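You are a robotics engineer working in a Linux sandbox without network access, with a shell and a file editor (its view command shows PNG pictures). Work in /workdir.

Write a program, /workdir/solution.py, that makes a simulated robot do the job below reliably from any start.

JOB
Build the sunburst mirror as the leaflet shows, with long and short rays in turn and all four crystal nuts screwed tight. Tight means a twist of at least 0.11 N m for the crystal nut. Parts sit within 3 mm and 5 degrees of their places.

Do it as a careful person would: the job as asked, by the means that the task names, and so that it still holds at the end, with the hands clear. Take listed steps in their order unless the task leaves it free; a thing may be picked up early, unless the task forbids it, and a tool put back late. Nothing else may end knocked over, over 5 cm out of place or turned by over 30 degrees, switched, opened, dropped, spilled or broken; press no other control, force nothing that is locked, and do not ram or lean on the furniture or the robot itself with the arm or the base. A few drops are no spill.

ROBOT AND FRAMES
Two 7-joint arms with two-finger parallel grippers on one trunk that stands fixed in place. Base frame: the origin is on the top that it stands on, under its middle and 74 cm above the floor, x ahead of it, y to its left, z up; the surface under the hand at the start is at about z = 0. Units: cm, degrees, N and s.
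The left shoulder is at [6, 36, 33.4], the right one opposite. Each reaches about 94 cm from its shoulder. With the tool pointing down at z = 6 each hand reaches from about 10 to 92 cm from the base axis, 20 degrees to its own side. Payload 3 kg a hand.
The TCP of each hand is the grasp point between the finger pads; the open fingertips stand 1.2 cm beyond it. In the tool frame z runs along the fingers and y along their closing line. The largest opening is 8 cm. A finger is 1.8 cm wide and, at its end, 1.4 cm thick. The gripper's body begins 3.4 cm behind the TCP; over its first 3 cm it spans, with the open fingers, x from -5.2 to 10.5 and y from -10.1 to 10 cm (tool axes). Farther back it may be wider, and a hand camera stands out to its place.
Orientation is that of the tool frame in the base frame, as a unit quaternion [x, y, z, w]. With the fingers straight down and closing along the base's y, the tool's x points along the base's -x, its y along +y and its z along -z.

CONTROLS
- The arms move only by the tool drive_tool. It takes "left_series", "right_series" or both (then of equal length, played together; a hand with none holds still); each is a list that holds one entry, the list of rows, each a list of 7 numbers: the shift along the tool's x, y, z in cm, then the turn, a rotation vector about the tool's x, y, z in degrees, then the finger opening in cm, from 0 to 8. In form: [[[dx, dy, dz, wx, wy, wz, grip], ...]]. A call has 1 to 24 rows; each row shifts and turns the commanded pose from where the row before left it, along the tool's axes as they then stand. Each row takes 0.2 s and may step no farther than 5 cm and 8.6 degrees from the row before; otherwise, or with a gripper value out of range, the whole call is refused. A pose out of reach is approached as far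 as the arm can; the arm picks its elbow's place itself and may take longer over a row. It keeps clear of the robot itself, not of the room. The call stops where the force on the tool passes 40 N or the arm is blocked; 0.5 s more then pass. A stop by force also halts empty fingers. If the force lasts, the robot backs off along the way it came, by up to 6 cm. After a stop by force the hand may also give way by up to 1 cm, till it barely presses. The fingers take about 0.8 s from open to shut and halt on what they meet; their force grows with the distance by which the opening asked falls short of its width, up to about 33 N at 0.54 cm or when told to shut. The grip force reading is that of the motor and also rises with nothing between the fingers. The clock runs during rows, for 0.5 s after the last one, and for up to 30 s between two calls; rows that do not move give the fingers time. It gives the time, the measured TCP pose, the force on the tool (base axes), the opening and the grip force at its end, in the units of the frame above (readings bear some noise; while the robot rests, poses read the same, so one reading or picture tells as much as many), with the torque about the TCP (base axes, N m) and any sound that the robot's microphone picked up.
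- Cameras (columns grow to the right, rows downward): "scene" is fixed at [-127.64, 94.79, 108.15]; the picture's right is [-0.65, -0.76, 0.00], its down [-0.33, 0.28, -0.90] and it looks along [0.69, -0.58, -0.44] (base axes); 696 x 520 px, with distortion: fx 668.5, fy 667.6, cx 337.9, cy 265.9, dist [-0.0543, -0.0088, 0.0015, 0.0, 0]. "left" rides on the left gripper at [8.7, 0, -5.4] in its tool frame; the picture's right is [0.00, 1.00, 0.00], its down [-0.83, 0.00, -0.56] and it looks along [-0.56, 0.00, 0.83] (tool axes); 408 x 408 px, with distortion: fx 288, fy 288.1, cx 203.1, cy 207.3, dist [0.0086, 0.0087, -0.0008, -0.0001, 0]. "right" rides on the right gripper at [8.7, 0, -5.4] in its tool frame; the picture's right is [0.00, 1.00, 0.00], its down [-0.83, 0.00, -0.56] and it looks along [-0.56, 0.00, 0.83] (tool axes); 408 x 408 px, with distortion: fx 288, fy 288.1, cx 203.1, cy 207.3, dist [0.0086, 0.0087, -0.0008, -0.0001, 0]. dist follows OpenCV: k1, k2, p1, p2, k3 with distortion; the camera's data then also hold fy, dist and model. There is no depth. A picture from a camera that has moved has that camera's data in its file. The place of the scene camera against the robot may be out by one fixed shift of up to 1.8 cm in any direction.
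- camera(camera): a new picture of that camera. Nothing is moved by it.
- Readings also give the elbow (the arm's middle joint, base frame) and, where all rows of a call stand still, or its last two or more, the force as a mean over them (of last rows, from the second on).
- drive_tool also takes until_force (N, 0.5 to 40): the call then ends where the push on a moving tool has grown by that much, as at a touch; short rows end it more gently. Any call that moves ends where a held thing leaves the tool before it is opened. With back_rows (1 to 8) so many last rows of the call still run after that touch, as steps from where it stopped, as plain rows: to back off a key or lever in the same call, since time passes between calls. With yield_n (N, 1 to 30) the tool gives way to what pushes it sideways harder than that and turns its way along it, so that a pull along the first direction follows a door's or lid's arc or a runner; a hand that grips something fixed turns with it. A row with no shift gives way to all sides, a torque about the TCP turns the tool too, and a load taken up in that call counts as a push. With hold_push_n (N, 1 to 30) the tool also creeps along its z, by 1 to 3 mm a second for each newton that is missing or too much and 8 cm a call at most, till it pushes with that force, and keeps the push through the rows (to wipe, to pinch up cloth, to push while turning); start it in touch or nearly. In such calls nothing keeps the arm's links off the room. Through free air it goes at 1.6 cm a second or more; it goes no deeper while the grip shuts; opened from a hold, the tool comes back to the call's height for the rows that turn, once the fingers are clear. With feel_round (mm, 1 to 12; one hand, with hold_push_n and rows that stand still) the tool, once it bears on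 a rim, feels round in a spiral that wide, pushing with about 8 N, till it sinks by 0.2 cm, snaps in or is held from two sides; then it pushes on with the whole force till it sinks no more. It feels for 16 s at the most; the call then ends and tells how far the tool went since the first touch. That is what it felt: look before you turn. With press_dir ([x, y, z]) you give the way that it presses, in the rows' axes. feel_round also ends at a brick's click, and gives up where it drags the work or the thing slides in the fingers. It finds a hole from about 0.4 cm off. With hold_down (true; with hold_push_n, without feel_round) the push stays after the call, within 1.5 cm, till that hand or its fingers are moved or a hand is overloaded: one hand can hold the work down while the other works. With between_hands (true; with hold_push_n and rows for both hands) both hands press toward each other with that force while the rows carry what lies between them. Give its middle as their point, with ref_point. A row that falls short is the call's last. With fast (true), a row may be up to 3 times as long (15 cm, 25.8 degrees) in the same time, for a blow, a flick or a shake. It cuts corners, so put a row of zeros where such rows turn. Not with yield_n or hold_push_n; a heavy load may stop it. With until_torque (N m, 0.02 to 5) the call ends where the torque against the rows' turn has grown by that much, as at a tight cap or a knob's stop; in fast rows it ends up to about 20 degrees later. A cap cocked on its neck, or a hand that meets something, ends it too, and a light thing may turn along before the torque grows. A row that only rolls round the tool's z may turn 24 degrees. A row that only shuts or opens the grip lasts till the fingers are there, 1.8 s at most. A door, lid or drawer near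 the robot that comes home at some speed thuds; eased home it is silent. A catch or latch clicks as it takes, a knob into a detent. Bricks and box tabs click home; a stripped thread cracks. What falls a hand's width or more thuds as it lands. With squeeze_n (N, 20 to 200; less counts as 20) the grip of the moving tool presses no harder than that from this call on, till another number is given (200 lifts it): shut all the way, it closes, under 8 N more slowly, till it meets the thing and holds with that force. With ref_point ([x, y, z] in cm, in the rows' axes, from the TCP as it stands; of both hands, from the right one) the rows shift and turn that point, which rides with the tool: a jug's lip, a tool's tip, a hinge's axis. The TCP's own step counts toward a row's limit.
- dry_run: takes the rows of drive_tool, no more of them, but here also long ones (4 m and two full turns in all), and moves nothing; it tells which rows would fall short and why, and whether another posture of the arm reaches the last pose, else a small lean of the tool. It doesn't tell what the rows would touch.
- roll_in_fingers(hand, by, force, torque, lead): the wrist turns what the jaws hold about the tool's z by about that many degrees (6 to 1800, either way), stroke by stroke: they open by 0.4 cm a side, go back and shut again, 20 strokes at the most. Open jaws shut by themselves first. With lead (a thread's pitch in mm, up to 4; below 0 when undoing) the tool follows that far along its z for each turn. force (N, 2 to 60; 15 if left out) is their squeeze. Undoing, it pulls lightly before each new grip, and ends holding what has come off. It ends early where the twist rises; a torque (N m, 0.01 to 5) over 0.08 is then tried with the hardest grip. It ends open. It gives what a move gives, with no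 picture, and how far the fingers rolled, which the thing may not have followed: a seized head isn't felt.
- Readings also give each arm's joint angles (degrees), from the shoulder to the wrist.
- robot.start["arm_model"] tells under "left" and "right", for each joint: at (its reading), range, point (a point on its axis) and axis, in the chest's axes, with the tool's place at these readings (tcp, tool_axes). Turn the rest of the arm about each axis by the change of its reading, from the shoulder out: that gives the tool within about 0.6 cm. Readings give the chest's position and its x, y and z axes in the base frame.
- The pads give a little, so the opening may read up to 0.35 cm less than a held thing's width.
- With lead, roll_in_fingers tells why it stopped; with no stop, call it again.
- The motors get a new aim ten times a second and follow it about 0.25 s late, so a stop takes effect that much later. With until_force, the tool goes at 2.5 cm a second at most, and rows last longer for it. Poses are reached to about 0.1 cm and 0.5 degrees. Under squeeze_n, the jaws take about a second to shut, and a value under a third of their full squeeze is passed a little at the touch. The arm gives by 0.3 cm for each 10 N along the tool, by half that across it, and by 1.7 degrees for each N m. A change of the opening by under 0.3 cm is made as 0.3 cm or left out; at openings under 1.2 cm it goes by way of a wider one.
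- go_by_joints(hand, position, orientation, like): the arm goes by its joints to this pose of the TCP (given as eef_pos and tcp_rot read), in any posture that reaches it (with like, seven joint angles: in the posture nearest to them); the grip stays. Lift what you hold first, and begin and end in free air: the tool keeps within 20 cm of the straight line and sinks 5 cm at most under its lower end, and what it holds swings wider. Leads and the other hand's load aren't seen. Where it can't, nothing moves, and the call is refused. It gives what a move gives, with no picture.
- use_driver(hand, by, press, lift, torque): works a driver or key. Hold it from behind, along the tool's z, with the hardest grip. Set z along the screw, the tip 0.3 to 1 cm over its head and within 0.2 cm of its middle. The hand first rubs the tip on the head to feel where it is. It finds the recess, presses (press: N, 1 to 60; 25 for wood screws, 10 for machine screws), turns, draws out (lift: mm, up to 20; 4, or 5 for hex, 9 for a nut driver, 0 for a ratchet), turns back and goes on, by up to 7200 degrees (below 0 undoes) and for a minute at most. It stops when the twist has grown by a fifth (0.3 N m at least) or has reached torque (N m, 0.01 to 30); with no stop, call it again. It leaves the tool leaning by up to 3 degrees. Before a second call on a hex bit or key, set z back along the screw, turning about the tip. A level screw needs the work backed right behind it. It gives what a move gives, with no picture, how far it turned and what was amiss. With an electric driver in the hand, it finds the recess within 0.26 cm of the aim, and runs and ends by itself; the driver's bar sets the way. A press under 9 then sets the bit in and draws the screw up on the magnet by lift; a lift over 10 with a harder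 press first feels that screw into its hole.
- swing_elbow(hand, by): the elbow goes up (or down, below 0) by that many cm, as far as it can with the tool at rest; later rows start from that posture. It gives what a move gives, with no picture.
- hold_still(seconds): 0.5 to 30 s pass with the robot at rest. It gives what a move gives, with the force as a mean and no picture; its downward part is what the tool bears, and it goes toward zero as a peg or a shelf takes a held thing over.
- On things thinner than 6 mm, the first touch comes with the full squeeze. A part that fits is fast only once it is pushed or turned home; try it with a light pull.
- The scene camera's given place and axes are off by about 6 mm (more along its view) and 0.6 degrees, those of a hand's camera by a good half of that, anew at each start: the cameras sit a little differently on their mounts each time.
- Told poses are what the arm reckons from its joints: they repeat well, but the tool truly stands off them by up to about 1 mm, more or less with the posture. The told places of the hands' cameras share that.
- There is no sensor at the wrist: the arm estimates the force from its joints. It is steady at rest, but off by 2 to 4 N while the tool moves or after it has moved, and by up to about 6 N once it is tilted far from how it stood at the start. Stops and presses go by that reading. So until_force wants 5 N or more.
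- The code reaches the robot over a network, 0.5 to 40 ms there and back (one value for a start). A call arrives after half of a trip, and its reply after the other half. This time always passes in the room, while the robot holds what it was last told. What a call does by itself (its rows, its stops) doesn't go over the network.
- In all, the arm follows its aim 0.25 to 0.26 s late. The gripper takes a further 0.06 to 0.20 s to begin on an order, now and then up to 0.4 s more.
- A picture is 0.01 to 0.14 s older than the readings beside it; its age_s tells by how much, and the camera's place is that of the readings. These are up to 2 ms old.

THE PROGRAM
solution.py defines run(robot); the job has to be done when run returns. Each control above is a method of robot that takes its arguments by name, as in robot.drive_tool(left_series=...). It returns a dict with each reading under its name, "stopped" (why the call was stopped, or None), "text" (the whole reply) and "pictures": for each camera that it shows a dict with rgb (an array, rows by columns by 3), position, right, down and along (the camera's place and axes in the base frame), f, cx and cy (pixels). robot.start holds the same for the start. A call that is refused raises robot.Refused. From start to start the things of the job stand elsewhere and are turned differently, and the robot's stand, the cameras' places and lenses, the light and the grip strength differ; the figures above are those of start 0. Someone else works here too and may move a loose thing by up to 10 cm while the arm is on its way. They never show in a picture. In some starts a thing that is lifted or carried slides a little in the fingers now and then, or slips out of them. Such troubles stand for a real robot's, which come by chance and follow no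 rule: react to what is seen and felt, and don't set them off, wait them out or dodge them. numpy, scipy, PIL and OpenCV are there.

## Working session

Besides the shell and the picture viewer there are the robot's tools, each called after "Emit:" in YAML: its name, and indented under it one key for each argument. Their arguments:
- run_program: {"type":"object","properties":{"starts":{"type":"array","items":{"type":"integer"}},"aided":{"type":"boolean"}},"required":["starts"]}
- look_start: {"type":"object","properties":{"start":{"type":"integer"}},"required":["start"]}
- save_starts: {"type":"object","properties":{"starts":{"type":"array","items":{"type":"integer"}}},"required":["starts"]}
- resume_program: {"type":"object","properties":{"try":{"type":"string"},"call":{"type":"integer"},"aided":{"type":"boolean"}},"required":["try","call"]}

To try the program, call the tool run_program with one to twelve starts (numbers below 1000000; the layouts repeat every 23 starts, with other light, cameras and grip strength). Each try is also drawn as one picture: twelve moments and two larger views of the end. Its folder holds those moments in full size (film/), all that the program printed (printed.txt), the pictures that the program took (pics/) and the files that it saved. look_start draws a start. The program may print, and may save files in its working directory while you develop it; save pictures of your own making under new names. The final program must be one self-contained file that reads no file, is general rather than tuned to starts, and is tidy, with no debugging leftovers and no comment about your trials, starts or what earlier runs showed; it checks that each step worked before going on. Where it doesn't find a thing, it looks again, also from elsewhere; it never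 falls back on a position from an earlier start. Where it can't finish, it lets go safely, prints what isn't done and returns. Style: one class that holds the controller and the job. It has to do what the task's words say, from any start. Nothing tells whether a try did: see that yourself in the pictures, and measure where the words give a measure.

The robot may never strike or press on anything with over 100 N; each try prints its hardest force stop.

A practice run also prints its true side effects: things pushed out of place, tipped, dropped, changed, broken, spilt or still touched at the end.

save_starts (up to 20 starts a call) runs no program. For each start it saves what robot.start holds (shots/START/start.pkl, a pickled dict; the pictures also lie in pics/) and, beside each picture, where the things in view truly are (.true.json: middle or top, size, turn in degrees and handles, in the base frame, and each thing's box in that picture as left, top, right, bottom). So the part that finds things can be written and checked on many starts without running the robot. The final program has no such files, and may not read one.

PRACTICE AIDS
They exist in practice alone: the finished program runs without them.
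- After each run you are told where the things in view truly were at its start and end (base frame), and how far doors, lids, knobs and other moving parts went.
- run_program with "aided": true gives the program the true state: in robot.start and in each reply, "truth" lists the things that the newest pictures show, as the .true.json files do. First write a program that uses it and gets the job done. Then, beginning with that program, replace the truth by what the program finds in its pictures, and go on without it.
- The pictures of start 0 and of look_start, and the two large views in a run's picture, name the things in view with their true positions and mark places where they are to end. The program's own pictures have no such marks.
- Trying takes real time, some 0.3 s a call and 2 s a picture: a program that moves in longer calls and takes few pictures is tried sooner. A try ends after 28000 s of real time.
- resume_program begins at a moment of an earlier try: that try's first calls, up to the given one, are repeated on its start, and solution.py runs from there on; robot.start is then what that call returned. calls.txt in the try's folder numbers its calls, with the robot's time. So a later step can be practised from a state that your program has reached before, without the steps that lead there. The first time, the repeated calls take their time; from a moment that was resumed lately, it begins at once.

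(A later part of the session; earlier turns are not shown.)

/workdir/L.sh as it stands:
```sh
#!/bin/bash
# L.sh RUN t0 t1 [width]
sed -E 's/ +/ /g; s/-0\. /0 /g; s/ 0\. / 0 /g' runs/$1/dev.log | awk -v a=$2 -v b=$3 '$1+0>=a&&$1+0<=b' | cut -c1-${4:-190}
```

Emit:
run_program:
  starts: [102,109,112,117,118,119,123,125,127,129,130,132]
  aided: true

```text
start 102: the program ran to its end; ended at 1715 s after 1508 calls; force stops 2, the hardest at 53 N; side effects: none; picture: runs/028_start102/film.png
truly, at the start (base frame, cm): backing disc middle [29.6, -43.0, 1.7], turned -68.0 degrees; long gold ray middle [18.6, -14.6, 0.6], turned 93.0 degrees; long gold ray middle [28.1, -17.6, 0.6], turned 99.0 degrees; short silver ray middle [32.8, -17.5, 0.6], turned 87.0 degrees; long gold ray middle [37.4, -20.7, 0.6], turned 90.0 degrees; short silver ray middle [42.6, -23.7, 0.6], turned 81.0 degrees; long gold ray middle [8.8, -60.0, 0.6], turned -60.0 degrees; short silver ray middle [26.6, -63.2, 0.6], turned -112.0 degrees; long gold ray middle [16.3, -69.8, 0.6], turned -80.0 degrees; short silver ray middle [31.7, -65.8, 0.6], turned -94.0 degrees; long gold ray middle [36.6, -64.1, 0.6], turned -97.0 degrees; short silver ray middle [42.3, -66.5, 0.6], turned -76.0 degrees; gold-rimmed mirror middle [40.0, -85.7, 0.8], turned -95.0 degrees; copper bezel middle [35.5, 1.4, 0.8], turned -113.0 degrees; crystal nut middle [10.8, -70.4, 1.6], turned -75.0 degrees; crystal nut middle [10.1, -82.9, 1.6], turned -109.0 degrees
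truly, at the end (base frame, cm): backing disc middle [29.6, -43.0, 1.7], turned -68.0 degrees; long gold ray middle [18.7, -14.7, 0.6], turned 92.0 degrees; long gold ray middle [28.1, -17.6, 0.6], turned 99.0 degrees; short silver ray middle [31.8, -17.8, 0.6], turned 100.0 degrees; long gold ray middle [34.4, -20.4, 0.6], turned 114.0 degrees; short silver ray middle [42.4, -23.7, 0.6], turned 77.0 degrees; long gold ray middle [8.8, -60.0, 0.6], turned -60.0 degrees; short silver ray middle [26.6, -63.2, 0.6], turned -112.0 degrees; long gold ray middle [16.3, -69.8, 0.6], turned -80.0 degrees; short silver ray middle [31.7, -65.8, 0.6], turned -94.0 degrees; long gold ray middle [36.3, -64.1, 0.6], turned -96.0 degrees; short silver ray middle [42.4, -66.4, 0.6], turned -81.0 degrees; gold-rimmed mirror middle [40.0, -85.7, 0.8], turned -95.0 degrees; copper bezel middle [35.5, 1.4, 0.8], turned -113.0 degrees; crystal nut middle [10.8, -70.4, 1.6], turned -75.0 degrees; crystal nut middle [10.1, -82.9, 1.6], turned -109.0 degrees
MODE table
t 1715.0 fitted 0 cpu 292

start 109: the program ran to its end; ended at 1739 s after 1249 calls; force stops 0; side effects: none; picture: runs/028_start109/film.png
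truly, at the start (base frame, cm): backing disc middle [27.8, 19.0, 1.7], turned -85.0 degrees; long gold ray middle [17.7, 38.7, 0.6], turned 98.0 degrees; short silver ray middle [22.4, 42.0, 0.6], turned 85.0 degrees; long gold ray middle [27.5, 43.5, 0.6], turned 89.0 degrees; short silver ray middle [31.4, 43.7, 0.6], turned 85.0 degrees; long gold ray middle [37.2, 45.6, 0.6], turned 88.0 degrees; short silver ray middle [42.8, 38.2, 0.6], turned 86.0 degrees; long gold ray middle [12.3, 3.5, 0.6], turned -100.0 degrees; short silver ray middle [19.8, -1.8, 0.6], turned -98.0 degrees; long gold ray middle [27.1, -3.8, 0.6], turned -83.0 degrees; short silver ray middle [32.8, -7.6, 0.6], turned -91.0 degrees; long gold ray middle [37.8, -5.8, 0.6], turned -89.0 degrees; short silver ray middle [42.7, -5.3, 0.6], turned -97.0 degrees; copper bezel middle [27.1, 63.2, 0.8], turned -119.0 degrees; crystal nut middle [15.4, -20.0, 1.6], turned -92.0 degrees; crystal nut middle [10.6, -20.1, 1.6], turned -67.0 degrees
truly, at the end (base frame, cm): backing disc middle [27.8, 19.0, 1.7], turned -85.0 degrees; long gold ray middle [17.7, 38.7, 0.6], turned 98.0 degrees; short silver ray middle [22.4, 42.0, 0.6], turned 85.0 degrees; long gold ray middle [27.5, 43.5, 0.6], turned 89.0 degrees; short silver ray middle [31.3, 43.6, 0.6], turned 86.0 degrees; long gold ray middle [37.2, 45.6, 0.6], turned 88.0 degrees; short silver ray middle [42.9, 38.2, 0.6], turned 84.0 degrees; long gold ray middle [12.3, 3.5, 0.6], turned -100.0 degrees; short silver ray middle [20.2, -1.8, 0.6], turned -98.0 degrees; long gold ray middle [27.1, -3.8, 0.6], turned -83.0 degrees; short silver ray middle [32.8, -7.6, 0.6], turned -91.0 degrees; long gold ray middle [37.8, -5.8, 0.6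], turned -89.0 degrees; short silver ray middle [42.7, -5.3, 0.6], turned -97.0 degrees; gold-rimmed mirror middle [38.0, -25.9, 0.8], turned -85.0 degrees; copper bezel middle [27.1, 63.2, 0.8], turned -119.0 degrees; crystal nut middle [15.4, -20.0, 1.6], turned -92.0 degrees
MODE table
t 1738.8 fitted 0 cpu 493

start 112: the program ran to its end; ended at 820 s after 1739 calls; force stops 0; side effects: none; picture: runs/028_start112/film.png
truly, at the start (base frame, cm): backing disc middle [29.3, 24.9, 1.7], turned -75.0 degrees; long gold ray middle [26.8, 45.3, 0.6], turned 93.0 degrees; short silver ray middle [31.1, 54.6, 0.6], turned 98.0 degrees; long gold ray middle [36.7, 53.6, 0.6], turned 78.0 degrees; short silver ray middle [44.9, 43.9, 0.6], turned 68.0 degrees; long gold ray middle [10.1, 1.0, 0.6], turned -106.0 degrees; short silver ray middle [22.8, 4.7, 0.6], turned -85.0 degrees; long gold ray middle [28.2, -0.6, 0.6], turned -97.0 degrees; short silver ray middle [32.8, 3.0, 0.6], turned -91.0 degrees; long gold ray middle [37.4, -0.5, 0.6], turned -91.0 degrees; short silver ray middle [41.8, 6.3, 0.6], turned -79.0 degrees; gold-rimmed mirror middle [48.2, -12.6, 0.8], turned -121.0 degrees; copper bezel middle [17.6, 70.1, 0.8], turned -108.0 degrees; crystal nut middle [18.1, -12.3, 1.6], turned -61.0 degrees; crystal nut middle [26.5, -20.7, 1.6], turned -66.0 degrees; crystal nut middle [22.3, -7.7, 1.6], turned -107.0 degrees
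truly, at the end (base frame, cm): backing disc middle [29.3, 24.9, 1.7], turned -75.0 degrees; short silver ray middle [22.7, 54.2, 0.6], turned 84.0 degrees; long gold ray middle [26.8, 45.3, 0.6], turned 93.0 degrees; short silver ray middle [31.1, 54.6, 0.6], turned 98.0 degrees; long gold ray middle [36.7, 53.6, 0.6], turned 78.0 degrees; short silver ray middle [44.9, 43.9, 0.6], turned 68.0 degrees; long gold ray middle [10.1, 1.0, 0.6], turned -106.0 degrees; short silver ray middle [22.8, 4.7, 0.6], turned -85.0 degrees; long gold ray middle [28.2, -0.6, 0.6], turned -97.0 degrees; short silver ray middle [32.8, 3.0, 0.6], turned -91.0 degrees; long gold ray middle [37.4, -0.5, 0.6], turned -91.0 degrees; short silver ray middle [41.8, 6.3, 0.6], turned -79.0 degrees; gold-rimmed mirror middle [48.2, -12.6, 0.8], turned -121.0 degrees; copper bezel middle [17.6, 70.1, 0.8], turned -108.0 degrees; crystal nut middle [18.1, -12.3, 1.6], turned -61.0 degrees; crystal nut middle [26.5, -20.7, 1.6], turned -66.0 degrees
MODE table
t 817.8 fitted 0 cpu 152

start 117: the program ran to its end; ended at 2056 s after 1418 calls; force stops 0; side effects: none; picture: runs/028_start117/film.png
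truly, at the start (base frame, cm): backing disc middle [26.1, -35.0, 1.7], turned -121.0 degrees; short silver ray middle [32.1, -10.4, 0.6], turned 95.0 degrees; long gold ray middle [36.4, -11.2, 0.6], turned 98.0 degrees; short silver ray middle [49.4, -10.0, 0.6], turned 79.0 degrees; long gold ray middle [8.0, -57.6, 0.6], turned -111.0 degrees; short silver ray middle [22.5, -55.6, 0.6], turned -83.0 degrees; long gold ray middle [26.9, -60.1, 0.6], turned -90.0 degrees; short silver ray middle [30.9, -57.3, 0.6], turned -79.0 degrees; long gold ray middle [37.2, -57.2, 0.6], turned -94.0 degrees; short silver ray middle [41.2, -56.9, 0.6], turned -90.0 degrees; gold-rimmed mirror middle [38.6, -73.1, 0.8], turned -118.0 degrees; copper bezel middle [26.1, 12.4, 0.8], turned -112.0 degrees; crystal nut middle [21.5, -71.0, 1.6], turned -90.0 degrees; crystal nut middle [9.0, -70.8, 1.6], turned -66.0 degrees; crystal nut middle [14.6, -73.3, 1.6], turned -82.0 degrees; crystal nut middle [18.9, -64.3, 1.6], turned -81.0 degrees
truly, at the end (base frame, cm): backing disc middle [30.6, -2.2, 1.7], turned -112.0 degrees; long gold ray middle [24.5, 5.7, 1.2], turned 128.0 degrees; short silver ray middle [37.4, 3.0, 1.2], turned 38.0 degrees; long gold ray middle [40.6, -0.8, 1.2], turned 8.0 degrees; short silver ray middle [22.7, 1.0, 1.2], turned 158.0 degrees; long gold ray middle [34.4, 7.1, 1.2], turned 67.0 degrees; short silver ray middle [29.6, 6.4, 1.2], turned 95.0 degrees; long gold ray middle [26.9, -11.5, 1.2], turned -112.0 degrees; short silver ray middle [31.8, -10.7, 1.2], turned -82.0 degrees; long gold ray middle [20.7, -3.6, 1.2], turned -173.0 degrees; short silver ray middle [38.5, -5.4, 1.2], turned -22.0 degrees; long gold ray middle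 [36.6, -10.2, 1.2], turned -54.0 degrees; short silver ray middle [23.9, -7.5, 1.2], turned -142.0 degrees; gold-rimmed mirror middle [30.7, -2.1, 2.7], turned -24.0 degrees; copper bezel middle [30.7, -2.1, 3.0], turned 158.0 degrees; crystal nut middle [31.3, 3.5, 4.2], turned -36.0 degrees
MODE over
t 2055.6 fitted 15 cpu 247

start 118: the program ran to its end; ended at 1938 s after 1449 calls; force stops 0; side effects: none; picture: runs/028_start118/film.png
truly, at the start (base frame, cm): backing disc middle [30.9, -39.6, 1.7], turned -91.0 degrees; short silver ray middle [22.4, -20.8, 0.6], turned 75.0 degrees; long gold ray middle [27.5, -18.7, 0.6], turned 84.0 degrees; short silver ray middle [32.5, -16.0, 0.6], turned 95.0 degrees; long gold ray middle [37.0, -19.3, 0.6], turned 92.0 degrees; short silver ray middle [41.8, -19.2, 0.6], turned 69.0 degrees; long gold ray middle [12.0, -68.8, 0.6], turned -104.0 degrees; short silver ray middle [16.8, -68.6, 0.6], turned -89.0 degrees; long gold ray middle [27.2, -60.1, 0.6], turned -91.0 degrees; short silver ray middle [30.9, -57.0, 0.6], turned -92.0 degrees; long gold ray middle [36.7, -64.2, 0.6], turned -86.0 degrees; short silver ray middle [41.3, -63.4, 0.6], turned -104.0 degrees; gold-rimmed mirror middle [43.0, -83.6, 0.8], turned -76.0 degrees; copper bezel middle [30.9, -2.1, 0.8], turned -85.0 degrees; crystal nut middle [11.5, -80.9, 1.6], turned -94.0 degrees; crystal nut middle [14.0, -86.2, 1.6], turned -52.0 degrees
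truly, at the end (base frame, cm): backing disc middle [40.9, -3.8, 1.7], turned -122.0 degrees; long gold ray middle [35.6, -12.4, 1.2], turned -121.0 degrees; short silver ray middle [33.4, -7.8, 1.2], turned -152.0 degrees; long gold ray middle [51.0, -4.3, 1.2], turned -4.0 degrees; short silver ray middle [41.3, 4.7, 1.2], turned 88.0 degrees; long gold ray middle [46.2, 4.7, 1.2], turned 58.0 degrees; short silver ray middle [48.5, 0.1, 1.2], turned 27.0 degrees; long gold ray middle [30.9, -3.4, 1.2], turned 178.0 degrees; short silver ray middle [33.7, 0.8, 1.2], turned 149.0 degrees; long gold ray middle [36.2, 5.1, 1.2], turned 118.0 degrees; short silver ray middle [48.1, -8.4, 1.2], turned -33.0 degrees; long gold ray middle [45.5, -12.8, 1.2], turned -63.0 degrees; short silver ray middle [40.6, -12.3, 1.2], turned -92.0 degrees; gold-rimmed mirror middle [40.8, -3.7, 2.7], turned 3.0 degrees; copper bezel middle [40.9, -3.6, 3.0], turned -122.0 degrees; crystal nut middle [11.5, -80.9, 1.6], turned -94.0 degrees
MODE over
t 1937.8 fitted 14 cpu 266

start 119: the program ran to its end; ended at 1987 s after 1391 calls; force stops 0; side effects: none; picture: runs/028_start119/film.png
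truly, at the start (base frame, cm): backing disc middle [23.9, -34.9, 1.7], turned -86.0 degrees; short silver ray middle [25.0, -17.6, 0.6], turned 84.0 degrees; long gold ray middle [28.9, -9.1, 0.6], turned 92.0 degrees; short silver ray middle [34.5, -16.9, 0.6], turned 112.0 degrees; long gold ray middle [37.3, -4.9, 0.6], turned 87.0 degrees; short silver ray middle [42.9, -11.6, 0.6], turned 73.0 degrees; long gold ray middle [12.6, -57.1, 0.6], turned -122.0 degrees; short silver ray middle [22.8, -57.1, 0.6], turned -65.0 degrees; long gold ray middle [28.6, -60.5, 0.6], turned -84.0 degrees; short silver ray middle [32.2, -56.9, 0.6], turned -90.0 degrees; long gold ray middle [36.3, -58.3, 0.6], turned -80.0 degrees; short silver ray middle [41.2, -56.9, 0.6], turned -90.0 degrees; gold-rimmed mirror middle [36.2, -75.5, 0.8], turned -82.0 degrees; crystal nut middle [7.5, -66.2, 1.6], turned -86.0 degrees; crystal nut middle [16.0, -68.9, 1.6], turned -82.0 degrees; crystal nut middle [22.5, -66.3, 1.6], turned -122.0 degrees
truly, at the end (base frame, cm): backing disc middle [46.7, -2.6, 1.7], turned -49.0 degrees; long gold ray middle [37.2, 0.7, 1.2], turned 162.0 degrees; short silver ray middle [52.4, -8.9, 1.2], turned -48.0 degrees; long gold ray middle [56.3, -5.8, 1.2], turned -19.0 degrees; short silver ray middle [49.6, 5.5, 1.2], turned 71.0 degrees; long gold ray middle [54.3, 4.1, 1.2], turned 42.0 degrees; short silver ray middle [55.2, -0.8, 1.2], turned 11.0 degrees; long gold ray middle [48.6, -12.4, 1.2], turned -81.0 degrees; short silver ray middle [38.4, -4.2, 1.2], turned -168.0 degrees; long gold ray middle [44.8, 7.3, 1.2], turned 101.0 degrees; short silver ray middle [41.1, 3.9, 1.2], turned 132.0 degrees; long gold ray middle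 [39.1, -9.0, 1.2], turned -142.0 degrees; short silver ray middle [44.0, -10.7, 1.2], turned -108.0 degrees; gold-rimmed mirror middle [46.9, -2.6, 2.7], turned -10.0 degrees; copper bezel middle [46.8, -2.5, 3.0], turned -139.0 degrees; crystal nut middle [7.5, -66.2, 1.6], turned -86.0 degrees
MODE over
t 1986.6 fitted 15 cpu 226

start 123: the program ran to its end; ended at 1957 s after 1346 calls; force stops 1, the hardest at 41 N; side effects: none; picture: runs/028_start123/film.png
truly, at the start (base frame, cm): backing disc middle [30.5, -28.9, 1.7], turned -108.0 degrees; long gold ray middle [6.3, -14.9, 0.6], turned 85.0 degrees; short silver ray middle [15.3, -8.5, 0.6], turned 100.0 degrees; long gold ray middle [26.4, -6.0, 0.6], turned 92.0 degrees; short silver ray middle [32.1, -7.5, 0.6], turned 86.0 degrees; long gold ray middle [36.2, -6.1, 0.6], turned 92.0 degrees; short silver ray middle [43.7, -7.5, 0.6], turned 68.0 degrees; long gold ray middle [15.3, -57.6, 0.6], turned -120.0 degrees; short silver ray middle [23.1, -58.9, 0.6], turned -76.0 degrees; long gold ray middle [28.2, -57.9, 0.6], turned -81.0 degrees; short silver ray middle [32.2, -56.9, 0.6], turned -90.0 degrees; long gold ray middle [35.3, -57.8, 0.6], turned -89.0 degrees; short silver ray middle [42.9, -47.6, 0.6], turned -119.0 degrees; gold-rimmed mirror middle [41.4, -74.7, 0.8], turned -119.0 degrees; copper bezel middle [32.4, 11.5, 0.8], turned -73.0 degrees; crystal nut middle [9.9, -66.4, 1.6], turned -113.0 degrees
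truly, at the end (base frame, cm): backing disc middle [26.1, 0.9, 1.7], turned -95.0 degrees; long gold ray middle [17.0, -3.4, 1.2], turned -153.0 degrees; short silver ray middle [22.6, 8.7, 1.2], turned 114.0 degrees; long gold ray middle [35.2, 5.1, 1.2], turned 25.0 degrees; short silver ray middle [31.0, 7.9, 1.2], turned 55.0 degrees; long gold ray middle [27.1, 10.9, 1.2], turned 85.0 degrees; short silver ray middle [21.2, -6.1, 1.2], turned -125.0 degrees; long gold ray middle [18.0, 6.8, 1.2], turned 144.0 degrees; short silver ray middle [29.8, -6.9, 1.2], turned -66.0 degrees; long gold ray middle [34.4, -4.8, 1.2], turned -35.0 degrees; short silver ray middle [17.6, 1.7, 1.2], turned 175.0 degrees; long gold ray middle [25.2, -9.1, 1.2], turned -96.0 degrees; short silver ray middle [34.6, 0.2, 1.2], turned -5.0 degrees; gold-rimmed mirror middle [26.2, 0.9, 2.7], turned -32.0 degrees; copper bezel middle [26.2, 1.0, 3.0], turned 175.0 degrees; crystal nut middle [3.6, 4.3, 1.0], turned 53.0 degrees
MODE over
t 1956.7 fitted 15 cpu 221

start 125: the program ran to its end; ended at 2029 s after 1406 calls; force stops 0; side effects: none; picture: runs/028_start125/film.png
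truly, at the start (base frame, cm): backing disc middle [29.6, -43.0, 1.7], turned -68.0 degrees; long gold ray middle [18.6, -14.6, 0.6], turned 93.0 degrees; short silver ray middle [13.0, -19.8, 0.6], turned 63.0 degrees; long gold ray middle [28.1, -17.6, 0.6], turned 99.0 degrees; short silver ray middle [32.8, -17.5, 0.6], turned 87.0 degrees; long gold ray middle [37.4, -20.7, 0.6], turned 90.0 degrees; short silver ray middle [42.6, -23.7, 0.6], turned 81.0 degrees; long gold ray middle [8.8, -60.0, 0.6], turned -60.0 degrees; short silver ray middle [26.6, -63.2, 0.6], turned -112.0 degrees; long gold ray middle [16.3, -69.8, 0.6], turned -80.0 degrees; short silver ray middle [31.7, -65.8, 0.6], turned -94.0 degrees; long gold ray middle [36.6, -64.1, 0.6], turned -97.0 degrees; short silver ray middle [42.3, -66.5, 0.6], turned -76.0 degrees; gold-rimmed mirror middle [40.0, -85.7, 0.8], turned -95.0 degrees; copper bezel middle [35.5, 1.4, 0.8], turned -113.0 degrees; crystal nut middle [10.8, -70.4, 1.6], turned -75.0 degrees
truly, at the end (base frame, cm): backing disc middle [38.8, -9.2, 1.7], turned -27.0 degrees; long gold ray middle [28.7, -9.6, 1.2], turned -178.0 degrees; short silver ray middle [31.3, -5.3, 1.2], turned 153.0 degrees; long gold ray middle [33.4, -0.7, 1.2], turned 123.0 degrees; short silver ray middle [38.6, -0.7, 1.2], turned 90.0 degrees; long gold ray middle [43.5, -0.2, 1.2], turned 63.0 degrees; short silver ray middle [46.0, -4.5, 1.2], turned 33.0 degrees; long gold ray middle [34.3, -18.3, 1.2], turned -117.0 degrees; short silver ray middle [39.2, -17.8, 1.2], turned -88.0 degrees; long gold ray middle [48.9, -8.7, 1.2], turned 3.0 degrees; long gold ray middle [44.4, -17.6, 1.2], turned -56.0 degrees; short silver ray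 middle [31.7, -13.9, 1.2], turned -147.0 degrees; gold-rimmed mirror middle [38.8, -9.1, 2.7], turned -7.0 degrees; copper bezel middle [38.7, -9.0, 3.0], turned -117.0 degrees; crystal nut middle [26.4, 9.7, 1.6], turned 134.0 degrees; crystal nut middle [40.0, -3.6, 4.2], turned -60.0 degrees
MODE over
t 2029.2 fitted 15 cpu 209

start 127: the program ran to its end; ended at 2023 s after 1340 calls; force stops 1, the hardest at 40 N; side effects: none; picture: runs/028_start127/film.png
truly, at the start (base frame, cm): backing disc middle [30.9, -42.7, 1.7], turned -77.0 degrees; long gold ray middle [27.7, -21.2, 0.6], turned 98.0 degrees; short silver ray middle [32.0, -16.2, 0.6], turned 96.0 degrees; long gold ray middle [35.6, -17.5, 0.6], turned 90.0 degrees; short silver ray middle [41.4, -21.6, 0.6], turned 77.0 degrees; long gold ray middle [10.0, -62.7, 0.6], turned -62.0 degrees; short silver ray middle [21.3, -63.3, 0.6], turned -88.0 degrees; long gold ray middle [17.2, -69.7, 0.6], turned -85.0 degrees; short silver ray middle [30.1, -68.3, 0.6], turned -95.0 degrees; long gold ray middle [36.0, -62.8, 0.6], turned -90.0 degrees; short silver ray middle [40.7, -69.8, 0.6], turned -96.0 degrees; gold-rimmed mirror middle [43.7, -83.2, 0.8], turned -91.0 degrees; copper bezel middle [24.9, 2.3, 0.8], turned -109.0 degrees; crystal nut middle [8.3, -80.2, 1.6], turned -61.0 degrees; crystal nut middle [30.4, -81.7, 1.6], turned -122.0 degrees; crystal nut middle [30.5, -76.1, 1.6], turned -59.0 degrees
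truly, at the end (base frame, cm): backing disc middle [43.3, -3.4, 1.7], turned -31.0 degrees; long gold ray middle [38.2, -12.0, 1.2], turned -120.0 degrees; short silver ray middle [35.7, -7.5, 1.2], turned -151.0 degrees; long gold ray middle [48.2, -12.1, 1.2], turned -60.0 degrees; short silver ray middle [50.8, 1.0, 1.2], turned 32.0 degrees; long gold ray middle [48.5, 5.2, 1.2], turned 59.0 degrees; short silver ray middle [43.5, 5.2, 1.2], turned 88.0 degrees; long gold ray middle [33.2, -3.1, 1.2], turned 179.0 degrees; short silver ray middle [36.0, 1.1, 1.2], turned 148.0 degrees; long gold ray middle [38.5, 5.5, 1.2], turned 118.0 degrees; short silver ray middle [50.7, -7.8, 1.2], turned -31.0 degrees; long gold ray middle [53.4, -3.6, 1.2], turned -1.0 degrees; short silver ray middle [43.1, -11.9, 1.2], turned -91.0 degrees; gold-rimmed mirror middle [43.1, -3.5, 2.7], turned 0.0 degrees; copper bezel middle [43.2, -3.4, 3.0], turned -122.0 degrees; crystal nut middle [27.1, 11.1, 1.6], turned -138.0 degrees
MODE over
t 2023.2 fitted 15 cpu 262

start 129: the program ran to its end; ended at 2114 s after 1489 calls; force stops 0; side effects: none; picture: runs/028_start129/film.png
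truly, at the start (base frame, cm): backing disc middle [28.0, -36.4, 1.7], turned -123.0 degrees; long gold ray middle [8.9, -10.6, 0.6], turned 88.0 degrees; short silver ray middle [25.3, -6.2, 0.6], turned 79.0 degrees; long gold ray middle [15.5, -8.6, 0.6], turned 120.0 degrees; short silver ray middle [33.6, -7.1, 0.6], turned 81.0 degrees; long gold ray middle [49.3, -13.2, 0.6], turned 116.0 degrees; short silver ray middle [38.6, -11.5, 0.6], turned 89.0 degrees; long gold ray middle [15.1, -61.2, 0.6], turned -71.0 degrees; short silver ray middle [21.8, -58.4, 0.6], turned -76.0 degrees; long gold ray middle [27.7, -58.0, 0.6], turned -89.0 degrees; short silver ray middle [32.7, -57.4, 0.6], turned -88.0 degrees; long gold ray middle [36.8, -60.7, 0.6], turned -95.0 degrees; short silver ray middle [42.8, -61.5, 0.6], turned -103.0 degrees; gold-rimmed mirror middle [37.7, -77.8, 0.8], turned -120.0 degrees; copper bezel middle [28.3, 13.7, 0.8], turned -60.0 degrees; crystal nut middle [13.2, -71.9, 1.6], turned -106.0 degrees
truly, at the end (base frame, cm): backing disc middle [50.7, -0.9, 1.7], turned -138.0 degrees; long gold ray middle [47.6, -10.5, 1.2], turned -108.0 degrees; short silver ray middle [57.1, 4.9, 1.2], turned 42.0 degrees; long gold ray middle [53.8, 8.7, 1.2], turned 72.0 degrees; short silver ray middle [58.8, -3.5, 1.2], turned -18.0 degrees; long gold ray middle [60.6, 1.2, 1.2], turned 12.0 degrees; short silver ray middle [48.9, 7.4, 1.2], turned 102.0 degrees; long gold ray middle [40.9, -3.0, 1.2], turned -168.0 degrees; short silver ray middle [42.5, 1.8, 1.2], turned 161.0 degrees; long gold ray middle [44.0, 6.5, 1.2], turned 132.0 degrees; short silver ray middle [52.5, -9.3, 1.2], turned -78.0 degrees; long gold ray middle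 [57.3, -8.4, 1.2], turned -48.0 degrees; short silver ray middle [44.4, -6.7, 1.2], turned -136.0 degrees; gold-rimmed mirror middle [50.8, -0.9, 2.7], turned -49.0 degrees; copper bezel middle [50.6, -0.8, 3.0], turned -138.0 degrees; crystal nut middle [52.6, 0.5, 3.5], turned -75.0 degrees
MODE over
t 2114.3 fitted 15 cpu 262

start 130: the program ran to its end; ended at 1720 s after 1429 calls; force stops 0; side effects: none; picture: runs/028_start130/film.png
truly, at the start (base frame, cm): backing disc middle [25.6, -33.6, 1.7], turned -109.0 degrees; long gold ray middle [9.2, -10.8, 0.6], turned 84.0 degrees; short silver ray middle [26.8, -9.4, 0.6], turned 67.0 degrees; long gold ray middle [19.7, -7.3, 0.6], turned 90.0 degrees; short silver ray middle [31.6, -12.8, 0.6], turned 89.0 degrees; long gold ray middle [36.2, -8.4, 0.6], turned 90.0 degrees; short silver ray middle [40.1, -4.3, 0.6], turned 95.0 degrees; long gold ray middle [6.6, -52.1, 0.6], turned -69.0 degrees; short silver ray middle [16.5, -59.8, 0.6], turned -83.0 degrees; long gold ray middle [28.0, -56.4, 0.6], turned -101.0 degrees; short silver ray middle [33.7, -53.3, 0.6], turned -92.0 degrees; long gold ray middle [37.4, -58.8, 0.6], turned -87.0 degrees; short silver ray middle [41.5, -44.8, 0.6], turned -93.0 degrees; gold-rimmed mirror middle [40.9, -74.6, 0.8], turned -95.0 degrees; copper bezel middle [25.0, 11.8, 0.8], turned -80.0 degrees; crystal nut middle [6.1, -67.1, 1.6], turned -56.0 degrees
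truly, at the end (base frame, cm): backing disc middle [25.6, -33.6, 1.7], turned -109.0 degrees; long gold ray middle [9.2, -10.8, 0.6], turned 84.0 degrees; short silver ray middle [27.1, -9.5, 0.6], turned 72.0 degrees; long gold ray middle [19.7, -7.3, 0.6], turned 90.0 degrees; short silver ray middle [31.6, -12.8, 0.6], turned 89.0 degrees; long gold ray middle [36.2, -8.4, 0.6], turned 90.0 degrees; short silver ray middle [40.1, -4.3, 0.6], turned 95.0 degrees; long gold ray middle [28.0, -56.4, 0.6], turned -101.0 degrees; short silver ray middle [33.7, -53.3, 0.6], turned -92.0 degrees; long gold ray middle [37.4, -58.8, 0.6], turned -87.0 degrees; short silver ray middle [41.8, -44.8, 0.6], turned -90.0 degrees; gold-rimmed mirror middle [40.9, -74.6, 0.8], turned -95.0 degrees; copper bezel middle [25.0, 11.8, 0.8], turned -80.0 degrees; crystal nut middle [38.2, 5.0, 1.6], turned -16.0 degrees; crystal nut middle [23.2, -11.6, 1.0], turned 47.0 degrees; crystal nut middle [31.3, -73.2, 1.6], turned -104.0 degrees
MODE table
t 1719.7 fitted 0 cpu 284

start 132: the program ran to its end; ended at 1296 s after 2705 calls; force stops 0; side effects: none; picture: runs/028_start132/film.png
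truly, at the start (base frame, cm): backing disc middle [27.8, 19.0, 1.7], turned -86.0 degrees; long gold ray middle [17.7, 38.7, 0.6], turned 98.0 degrees; short silver ray middle [22.4, 42.0, 0.6], turned 85.0 degrees; long gold ray middle [27.5, 43.5, 0.6], turned 89.0 degrees; short silver ray middle [31.4, 43.7, 0.6], turned 85.0 degrees; long gold ray middle [37.2, 45.6, 0.6], turned 88.0 degrees; short silver ray middle [42.8, 38.2, 0.6], turned 86.0 degrees; long gold ray middle [12.3, 3.5, 0.6], turned -100.0 degrees; short silver ray middle [19.8, -1.8, 0.6], turned -98.0 degrees; long gold ray middle [27.1, -3.8, 0.6], turned -83.0 degrees; short silver ray middle [32.8, -7.6, 0.6], turned -91.0 degrees; long gold ray middle [37.8, -5.8, 0.6], turned -89.0 degrees; short silver ray middle [42.7, -5.3, 0.6], turned -97.0 degrees; gold-rimmed mirror middle [38.0, -25.9, 0.8], turned -85.0 degrees; copper bezel middle [27.1, 63.1, 0.8], turned -119.0 degrees; crystal nut middle [15.4, -20.0, 1.6], turned -92.0 degrees
truly, at the end (base frame, cm): backing disc middle [27.7, -0.4, 1.7], turned -106.0 degrees; long gold ray middle [20.8, 6.9, 1.2], turned 134.0 degrees; short silver ray middle [25.7, 7.9, 1.2], turned 103.0 degrees; long gold ray middle [30.5, 9.3, 1.2], turned 74.0 degrees; short silver ray middle [33.9, 5.5, 1.2], turned 44.0 degrees; long gold ray middle [37.4, 2.0, 1.2], turned 14.0 degrees; short silver ray middle [19.5, 1.9, 1.2], turned 164.0 degrees; long gold ray middle [24.9, -10.0, 1.2], turned -106.0 degrees; short silver ray middle [21.5, -6.3, 1.2], turned -137.0 degrees; long gold ray middle [18.0, -2.8, 1.2], turned -166.0 degrees; short silver ray middle [29.8, -8.7, 1.2], turned -76.0 degrees; long gold ray middle [34.6,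 -7.6, 1.2], turned -46.0 degrees; short silver ray middle [35.9, -2.8, 1.2], turned -16.0 degrees; gold-rimmed mirror middle [27.6, -0.4, 2.7], turned -74.0 degrees; copper bezel middle [27.7, -0.4, 3.0], turned 164.0 degrees; crystal nut middle [24.2, 3.5, 4.2], turned 80.0 degrees
MODE over
t 1283.0 fitted 14 cpu 157
```

```bash
cd /workdir; export OMP_NUM_THREADS=1 OPENBLAS_NUM_THREADS=1; python dev/drops.py 028 0 > /tmp/drops028.txt; wc -l /tmp/drops028.txt; grep -c RECOV /tmp/drops028.txt; python dev/drops.py 028 6 | cut -c1-170; grep -h FAILED runs/028*/dev.log | sed -E 's/ +/ /g' | head -30
```

```text
122 /tmp/drops028.txt
113
102 1260.7 v159 [ 46.58 -25.32] unseen 1325.0 FAILED the backing disc was lost from s
102 1473.8 v174 [49.02 -7.58] unseen 1632.3 RECOVERED 6 163 s
109 614.2 v81 [48.68 36.93] unseen 1054.8 FAILED a nut was not found
112 654.2 v81 [47.01 32.05] -> [46.2, 33.6, 1.0] [2.2, 2.2, 3.1] r19.0 g0 757.2 FAILED the backing disc was lost from si
117 1309.5 v175 [27.29  6.47] unseen 1517.0 RECOVERED 8 210 s
117 1863.4 v242 [38.62 -6.57] -> [39.2, -10.7, 1.4] [2.2, 2.2, 3.1] r12.1 g0 2049.4 RECOVERED 7 191 s
118 1229.6 v176 [39.21 -6.56] unseen 1928.5 FAILED a nut was not found
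123 1116.3 v150 [16.75  3.09] -> [3.6, 4.3, 1.0] [2.2, 2.2, 3.1] r22.8 g0 1352.5 FAILED a nut was not found
127 1500.6 v191 [37.74  2.04] -> [35.3, 5.6, 1.6] [2.2, 2.2, 3.1] r12.0 g0 1732.1 FAILED too many
129 1882.3 v241 [53.29 -3.99] -> [52.6, 0.5, 3.5] [2.2, 2.2, 3.1] r2.4 g0 2106.0 FAILED a nut was not found
130 758.0 v87 [21.19 -4.09] -> [22.6, -7.2, 1.0] [2.2, 2.2, 3.1] r26.6 g0 760.3 FAILED the backing disc was lost from si
132 933.7 v151 [37.88  0.24] unseen 1201.8 FAILED too many
1325.0 FAILED the backing disc was lost from sight
1054.8 FAILED a nut was not found
 757.2 FAILED the backing disc was lost from sight
 777.4 FAILED the backing disc was lost from sight
 797.7 FAILED the backing disc was lost from sight
 817.8 FAILED the backing disc was lost from sight
1928.5 FAILED a nut was not found
1352.5 FAILED a nut was not found
1732.1 FAILED too many
2106.0 FAILED a nut was not found
 760.3 FAILED the backing disc was lost from sight
1201.8 FAILED too many
1223.7 FAILED the backing disc was lost from sight
1270.0 FAILED the backing disc was lost from sight
1283.0 FAILED the backing disc was lost from sightTraceback (most recent call last):
  File "/workdir/dev/drops.py", line 12, in <module>
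    idx=[i for i,v in enumerate(V) if v['time']>t][:3];e=V[idx[0]]
                                                           ~~~^^^
IndexError: list index out of range
Traceback (most recent call last):
  File "/workdir/dev/drops.py", line 12, in <module>
    idx=[i for i,v in enumerate(V) if v['time']>t][:3];e=V[idx[0]]
                                                           ~~~^^^
IndexError: list index out of range
```

```bash
cd /workdir && ./L.sh 028_start112 715 780 230 | grep -v " fit \| look v" | tail -28; echo; ./L.sh 028_start130 745 775 230 | grep -v " fit \| look v" | head -20
```

```text
 755.1 .468 swing (26.88,62.75,6.32 y26.7 t0.4) w3.15 F [0.0, 0.3, 2.2] T -0.02 q [ 26 -33 136 -147 119] | left hand out of reach, approached as far as the arm can: row 1
 757.2 .469 swing (26.88,62.75,6.32 y26.7 t0.4) w3.15 F [-0.1, 0.1, 1.9] T -0.02 q [ 26 -33 136 -147 119] | left hand out of reach, approached as far as the arm can: row 1
 757.2 FAILED the backing disc was lost from sight
 757.2 pick nut(17.02,-5.75,0.00 y0.5 t0.0)
 757.2 turn_to (17.02,-5.75,0.00 y0.5 t0.0)
 757.2 rise
 757.2 <rise False cpu1
 760.3 .470 drive 2 (26.88,62.75,6.32 y26.7 t0.4) w3.48 F [-0.1, 0.3, 2.1] T -0.02 q [ 26 -33 136 -147 119] 
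 761.1 .471 swing (26.88,62.75,6.32 y26.7 t0.4) w3.48 F [0.0, 0.3, 2.3] T -0.02 q [ 26 -33 136 -147 119] | left hand out of reach, approached as far as the arm can: row 1
 761.1 free_up nut(17.02,-5.75,0.00 y0.5 t0.0)
 761.1 <free_up False cpu0
 761.1 dismiss nut(17.02,-5.75,0.00 y0.5 t0.0)
 761.1 search (17.02,-5.75,0.00 y0.5 t0.0)
 761.1 search_around (17.02,-5.75,0.00 y0.5 t0.0)
 763.5 .472 swing (26.88,62.75,6.32 y26.7 t0.4) w3.48 F [0.0, 0.3, 2.2] T -0.02 q [ 26 -33 136 -147 119] | left hand out of reach, approached as far as the arm can: row 1
 766.1 .473 swing (26.88,62.75,6.32 y26.7 t0.4) w3.48 F [0.0, 0.2, 2.0] T -0.02 q [ 26 -33 136 -147 119] | left hand out of reach, approached as far as the arm can: row 1
 768.7 .474 swing (26.88,62.75,6.32 y26.7 t0.4) w3.48 F [0.1, 0.1, 2.2] T -0.02 q [ 26 -33 136 -147 119] | left hand out of reach, approached as far as the arm can: row 1
 768.7 <search_around False cpu5
 768.7 find_disc
 771.4 .475 swing (26.88,62.75,6.32 y26.7 t0.4) w3.48 F [0.1, 0.3, 2.1] T -0.02 q [ 26 -33 136 -147 119] | left hand out of reach, approached as far as the arm can: row 1
 773.3 .476 swing (26.88,62.75,6.32 y26.7 t0.4) w3.48 F [0.1, 0.1, 2.4] T -0.02 q [ 26 -33 136 -147 119] | left hand out of reach, approached as far as the arm can: row 1
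 775.5 .477 swing (26.88,62.75,6.32 y26.7 t0.4) w3.48 F [0.0, 0.2, 2.3] T -0.02 q [ 26 -33 136 -147 119] | left hand out of reach, approached as far as the arm can: row 1
 777.4 .478 swing (26.88,62.75,6.32 y26.7 t0.4) w3.48 F [0.0, 0.1, 2.3] T -0.02 q [ 26 -33 136 -147 119] | left hand out of reach, approached as far as the arm can: row 1
 777.4 FAILED the backing disc was lost from sight
 777.4 pick nut(18.18,-12.20,0.00 y0.5 t0.0)
 777.4 turn_to (18.18,-12.20,0.00 y0.5 t0.0)
 777.4 rise
 777.4 <rise False cpu1

 745.2 .442 drive 2 (47.37,7.13,7.18 y-3.8 t28.1) w3.46 F [-1.6, 1.4, -1.6] T -0.05 q [ 37 -36 126 -21 81] 
 746.6 .443 swing (47.39,7.14,7.23 y-3.8 t28.3) w3.46 F [-2.3, 0.8, -0.7] T -0.25 q [ 31 -17 122 -53 103] | right hand out of reach, approached as far as the arm can: row 1
 749.2 .444 drive 10 (48.18,7.10,8.95 y41.0 t0.5) w3.46 F [-2.2, 1.2, -0.5] T -0.16 q [ 33 25 115 -22 19] 
 749.2 recognise nut(48.19,7.11,0.00 y18.5 t0.0)
 749.2 <recognise True cpu0
 749.2 close_on nut(47.39,7.18,0.00 y14.1 t0.0) (0.00,0.00,2.90 y22.5 t0.0)
 750.4 .446 drive 2 (47.41,7.20,5.09 y36.6 t0.2) w3.46 F [-0.9, -0.3, -0.1] T -0.08 q [ 37 22 114 -24 26] 
 752.4 .447 drive 7 (47.38,7.26,2.86 y36.7 t0.4) w3.46 F [-1.8, 0.4, 0.1] T 0.12 q [ 40 20 114 -26 27] 
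 753.5 .448 drive 2 (47.38,7.26,2.86 y36.7 t0.4) w1.94 F [-1.8, 0.5, 0.4] T 0.12 q [ 40 20 114 -26 27] 
 754.4 .449 drive 2 (47.39,7.22,3.83 y36.7 t0.4) w1.94 F [-2.5, 0.8, 0.9] T 0.0 q [ 38 21 114 -25 26] 
 754.4 RECOVERED 2 84 s
 758.0 .450 drive 15 (21.87,-5.31,4.36 y97.4 t30.1) w1.94 F [-3.4, 2.2, -0.8] T -0.2 q [ 31 22 159 -71 -4] 
 758.0 DROP (21.19,-4.09,1.86 y73.4 t30.1)
 759.2 .451 drive 2 (21.98,-5.26,4.34 y97.4 t30.1) w3.64 F [-3.0, 1.3, -1.1] T -0.12 q [ 31 22 159 -71 -4] 
 760.3 .452 drive 3 (21.96,-5.26,8.33 y97.4 t30.1) w3.64 F [-2.2, 0.4, 0.4] T -0.19 q [ 25 27 153 -104 32] 
 760.3 search (21.30,-4.04,1.84 y73.4 t30.1)
 760.3 search_around (21.30,-4.04,1.84 y73.4 t30.1)
 760.3 <search_around False cpu2
 760.3 find_disc
 760.3 FAILED the backing disc was lost from sight
```

```bash
cd /workdir && ./L.sh 028_start102 1290 1335 200 | grep -v " fit \| look v" | tail -28; echo; ./L.sh 028_start132 1195 1285 200 | grep -v " fit \| look v" | head -40
```

```text
1290.2 .784 hold_ (41.70,-31.69,30.98 y6.7 t26.8) w7.99 F [1.1, -0.5, -0.7] T -0.04 q [-14 0 135 0 0] 
1292.0 .786 drive 2 (41.70,-31.69,30.97 y6.7 t26.8) w3.19 F [1.0, -0.6, -0.7] T -0.05 q [-14 0 135 0 0] 
1295.2 .787 drive 13 (43.05,-30.30,7.47 y-60.3 t11.6) w3.19 F [-0.1, -1.7, 0.4] T -0.04 q [ 8 8 158 -52 114] 
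1295.2 recognise lying nut(43.78,-31.43,-0.00 y119.4 t0.0)
1295.2 <recognise True cpu0
1295.2 close_on lying nut(43.84,-31.42,-0.04 y120.6 t0.0) (-0.00,-0.00,1.56 y180.0 t12.0)
1296.4 .789 drive 2 (43.53,-30.81,4.84 y-59.6 t12.3) w3.19 F [0.1, 0.6, 1.0] T 0.08 q [ 14 -13 156 -56 118] 
1298.9 .790 drive 10 (43.88,-31.38,1.53 y-59.3 t12.0) w3.19 F [-0.3, 0.5, 3.1] T -0.03 q [ 24 -28 154 -52 118] 
1300.2 .791 drive 2 (43.88,-31.38,1.53 y-59.3 t12.0) w1.97 F [-0.1, 0.7, 3.1] T -0.04 q [ 24 -28 154 -52 118] 
1301.5 .792 drive 4 (43.48,-30.91,4.52 y-59.3 t12.0) w1.97 F [0.7, 1.0, -1.8] T -0.23 q [ 16 -29 157 -44 109] 
1301.5 PARK lying nut (-0.31,-0.00,-1.54 y-180.0 t12.0) w1.97
1301.5 park
1307.4 .793 drive 24 (39.92,-23.67,4.27 y102.3 t12.3) w1.97 F [0.2, 1.1, 0.1] T -0.23 q [ 31 -28 136 -121 28] 
1309.5 .794 drive 22 (38.80,-21.40,4.09 y154.9 t11.6) w1.97 F [-1.3, 0.6, -0.9] T -0.1 q [ 34 -1 123 -164 27] | right hand out of reach, approached as far as the arm can: row 8 (row 8: joint 5, 6 at i
1311.1 .795 drive 5 (39.44,-22.58,4.29 y127.8 t12.0) w1.97 F [-0.9, 0.5, -0.7] T -0.25 q [ 32 -10 128 -147 32] 
1322.6 .796 drive 12 (39.38,-22.60,2.66 y127.3 t12.1) w1.97 F [0.1, 0.0, 0.7] T -0.28 q [ 34 -9 128 -146 31] stopped in row 6 (right hand): the force on the tool changed by as much as was asked; the c
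1323.7 .797 drive 2 (39.38,-22.60,2.65 y127.3 t12.1) w3.16 F [0.2, 0.0, 0.9] T -0.28 q [ 34 -9 128 -146 31] 
1325.0 .798 drive 4 (39.41,-22.59,7.69 y127.3 t12.0) w3.16 F [-0.6, 1.0, -2.5] T -0.2 q [ 27 -2 128 -158 45] 
1325.0 search (39.41,-22.59,7.69 y127.3 t12.0)
1325.0 search_around (39.41,-22.59,7.69 y127.3 t12.0)
1325.0 <search_around False cpu2
1325.0 find_disc
1325.0 FAILED the backing disc was lost from sight
1325.0 pick nut(27.68,-76.56,0.00 y17.5 t0.0)
1325.0 turn_to (27.68,-76.56,0.00 y17.5 t0.0)
1325.0 rise
1325.0 <rise False cpu1
1333.4 .799 drive 2 (39.41,-22.58,7.68 y127.3 t12.0) w3.46 F [-0.5, 1.1, -2.5] T -0.2 q [ 27 -2 128 -158 45] 

1195.1 .810 swing (30.33,59.63,4.38 y-6.0 t0.2) w1.96 F [-1.5, -0.9, 0.1] T 0.02 q [ 29 -36 138 -135 82] | left hand out of reach, approached as far as the arm can: row 1
1196.9 .811 drive 4 (33.52,55.96,2.34 y11.1 t0.4) w1.96 F [0.1, -1.0, 0.4] T -0.05 q [ 32 -35 138 -129 101] 
1196.9 measure_held v181
1197.9 .813 drive 2 (33.55,56.00,2.47 y11.0 t0.2) w1.96 F [-2.4, -0.9, 0.3] T -0.09 q [ 32 -35 138 -128 100] 
1199.6 .814 drive 6 (33.41,55.92,1.36 y11.0 t0.3) w1.96 F [-1.4, 0.2, 1.0] T 0.1 q [ 33 -32 138 -126 97] 
1200.7 .815 drive 2 (33.40,55.91,1.35 y10.7 t0.3) w3.16 F [-1.7, -0.7, 0.9] T 0.11 q [ 33 -32 138 -126 97] 
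1201.8 .816 drive 3 (33.38,55.90,6.36 y10.7 t0.3) w3.16 F [-0.4, -2.3, -0.7] T 0.01 q [ 28 -44 139 -134 106] 
1201.8 FAILED too many
1201.8 pick nut(27.20,-22.24,0.00 y-27.5 t0.0)
1201.8 turn_to (27.20,-22.24,0.00 y-27.5 t0.0)
1201.8 rise
1201.8 <rise False cpu1
1203.5 .817 drive 2 (33.37,55.91,6.35 y10.7 t0.3) w3.47 F [-0.5, -2.4, -0.7] T 0.01 q [ 28 -44 139 -134 106] 
1204.3 .818 swing (33.37,55.91,6.35 y10.7 t0.3) w3.47 F [-0.5, -2.3, -0.6] T 0.01 q [ 28 -44 139 -134 106] | left hand out of reach, approached as far as the arm can: row 1
1204.3 free_up nut(27.20,-22.24,0.00 y-27.5 t0.0)
1204.3 <free_up False cpu0
1204.3 dismiss nut(27.20,-22.24,0.00 y-27.5 t0.0)
1204.3 search (27.20,-22.24,0.00 y-27.5 t0.0)
1204.3 search_around (27.20,-22.24,0.00 y-27.5 t0.0)
1208.1 .819 swing (33.37,55.91,6.35 y10.7 t0.3) w3.47 F [-0.5, -2.3, -0.7] T 0.02 q [ 28 -44 139 -134 106] | left hand out of reach, approached as far as the arm can: row 1
1210.6 .820 swing (33.37,55.91,6.35 y10.7 t0.3) w3.47 F [-0.6, -2.3, -0.6] T 0.01 q [ 28 -44 139 -134 106] | left hand out of reach, approached as far as the arm can: row 1
1213.5 .821 swing (33.37,55.91,6.35 y10.7 t0.3) w3.47 F [-0.6, -2.4, -0.7] T 0.0 q [ 28 -44 139 -134 106] | left hand out of reach, approached as far as the arm can: row 1
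1213.5 <search_around False cpu6
1213.5 find_disc
1217.0 .822 swing (33.37,55.91,6.35 y10.7 t0.3) w3.47 F [-0.6, -2.4, -0.6] T 0.03 q [ 28 -44 139 -134 106] | left hand out of reach, approached as far as the arm can: row 1
1219.2 .823 swing (33.37,55.91,6.35 y10.7 t0.3) w3.47 F [-0.6, -2.3, -0.7] T 0.02 q [ 28 -44 139 -134 106] | left hand out of reach, approached as far as the arm can: row 1
1221.6 .824 swing (33.37,55.91,6.35 y10.7 t0.3) w3.47 F [-0.5, -2.4, -0.6] T 0.02 q [ 28 -44 139 -134 106] | left hand out of reach, approached as far as the arm can: row 1
1223.7 .825 swing (33.37,55.91,6.35 y10.7 t0.3) w3.47 F [-0.5, -2.4, -0.7] T 0.02 q [ 28 -44 139 -134 106] | left hand out of reach, approached as far as the arm can: row 1
1223.7 FAILED the backing disc was lost from sight
1223.7 pick nut(15.40,-20.04,0.00 y0.5 t0.0)
1223.7 turn_to (15.40,-20.04,0.00 y0.5 t0.0)
1223.7 rise
1223.7 <rise False cpu1
1226.7 .826 swing (33.37,55.91,6.35 y10.7 t0.3) w3.47 F [-0.6, -2.4, -0.6] T 0.02 q [ 28 -44 139 -134 106] | left hand out of reach, approached as far as the arm can: row 1
1234.6 .827 drive 24 (34.00,5.80,8.25 y-173.0 t8.4) w3.47 F [-1.6, -0.7, 1.0] T 0.05 q [ 32 -40 124 -152 31] 
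1237.8 .828 drive 14 (14.90,-17.76,9.04 y113.0 t12.1) w3.47 F [-0.6, -1.4, 1.2] T 0.0 q [ 40 -19 98 -163 2] | left hand out of reach, approached as far as the arm can: row 13 (row 13: the arm would me
1238.5 .829 drive 2 (14.87,-17.74,9.04 y113.0 t12.3) w3.47 F [-0.9, -1.2, 1.1] T 0.0 q [ 40 -19 98 -163 1] | left hand out of reach, approached as far as the arm can: row 1 (row 1: the arm would meet 
1238.5 recognise nut(15.40,-20.04,0.00 y0.5 t0.0)
1238.5 <recognise True cpu0
1238.5 close_on nut(15.35,-19.94,0.00 y-3.9 t0.0) (0.00,0.00,3.06 y112.5 t12.0)
```

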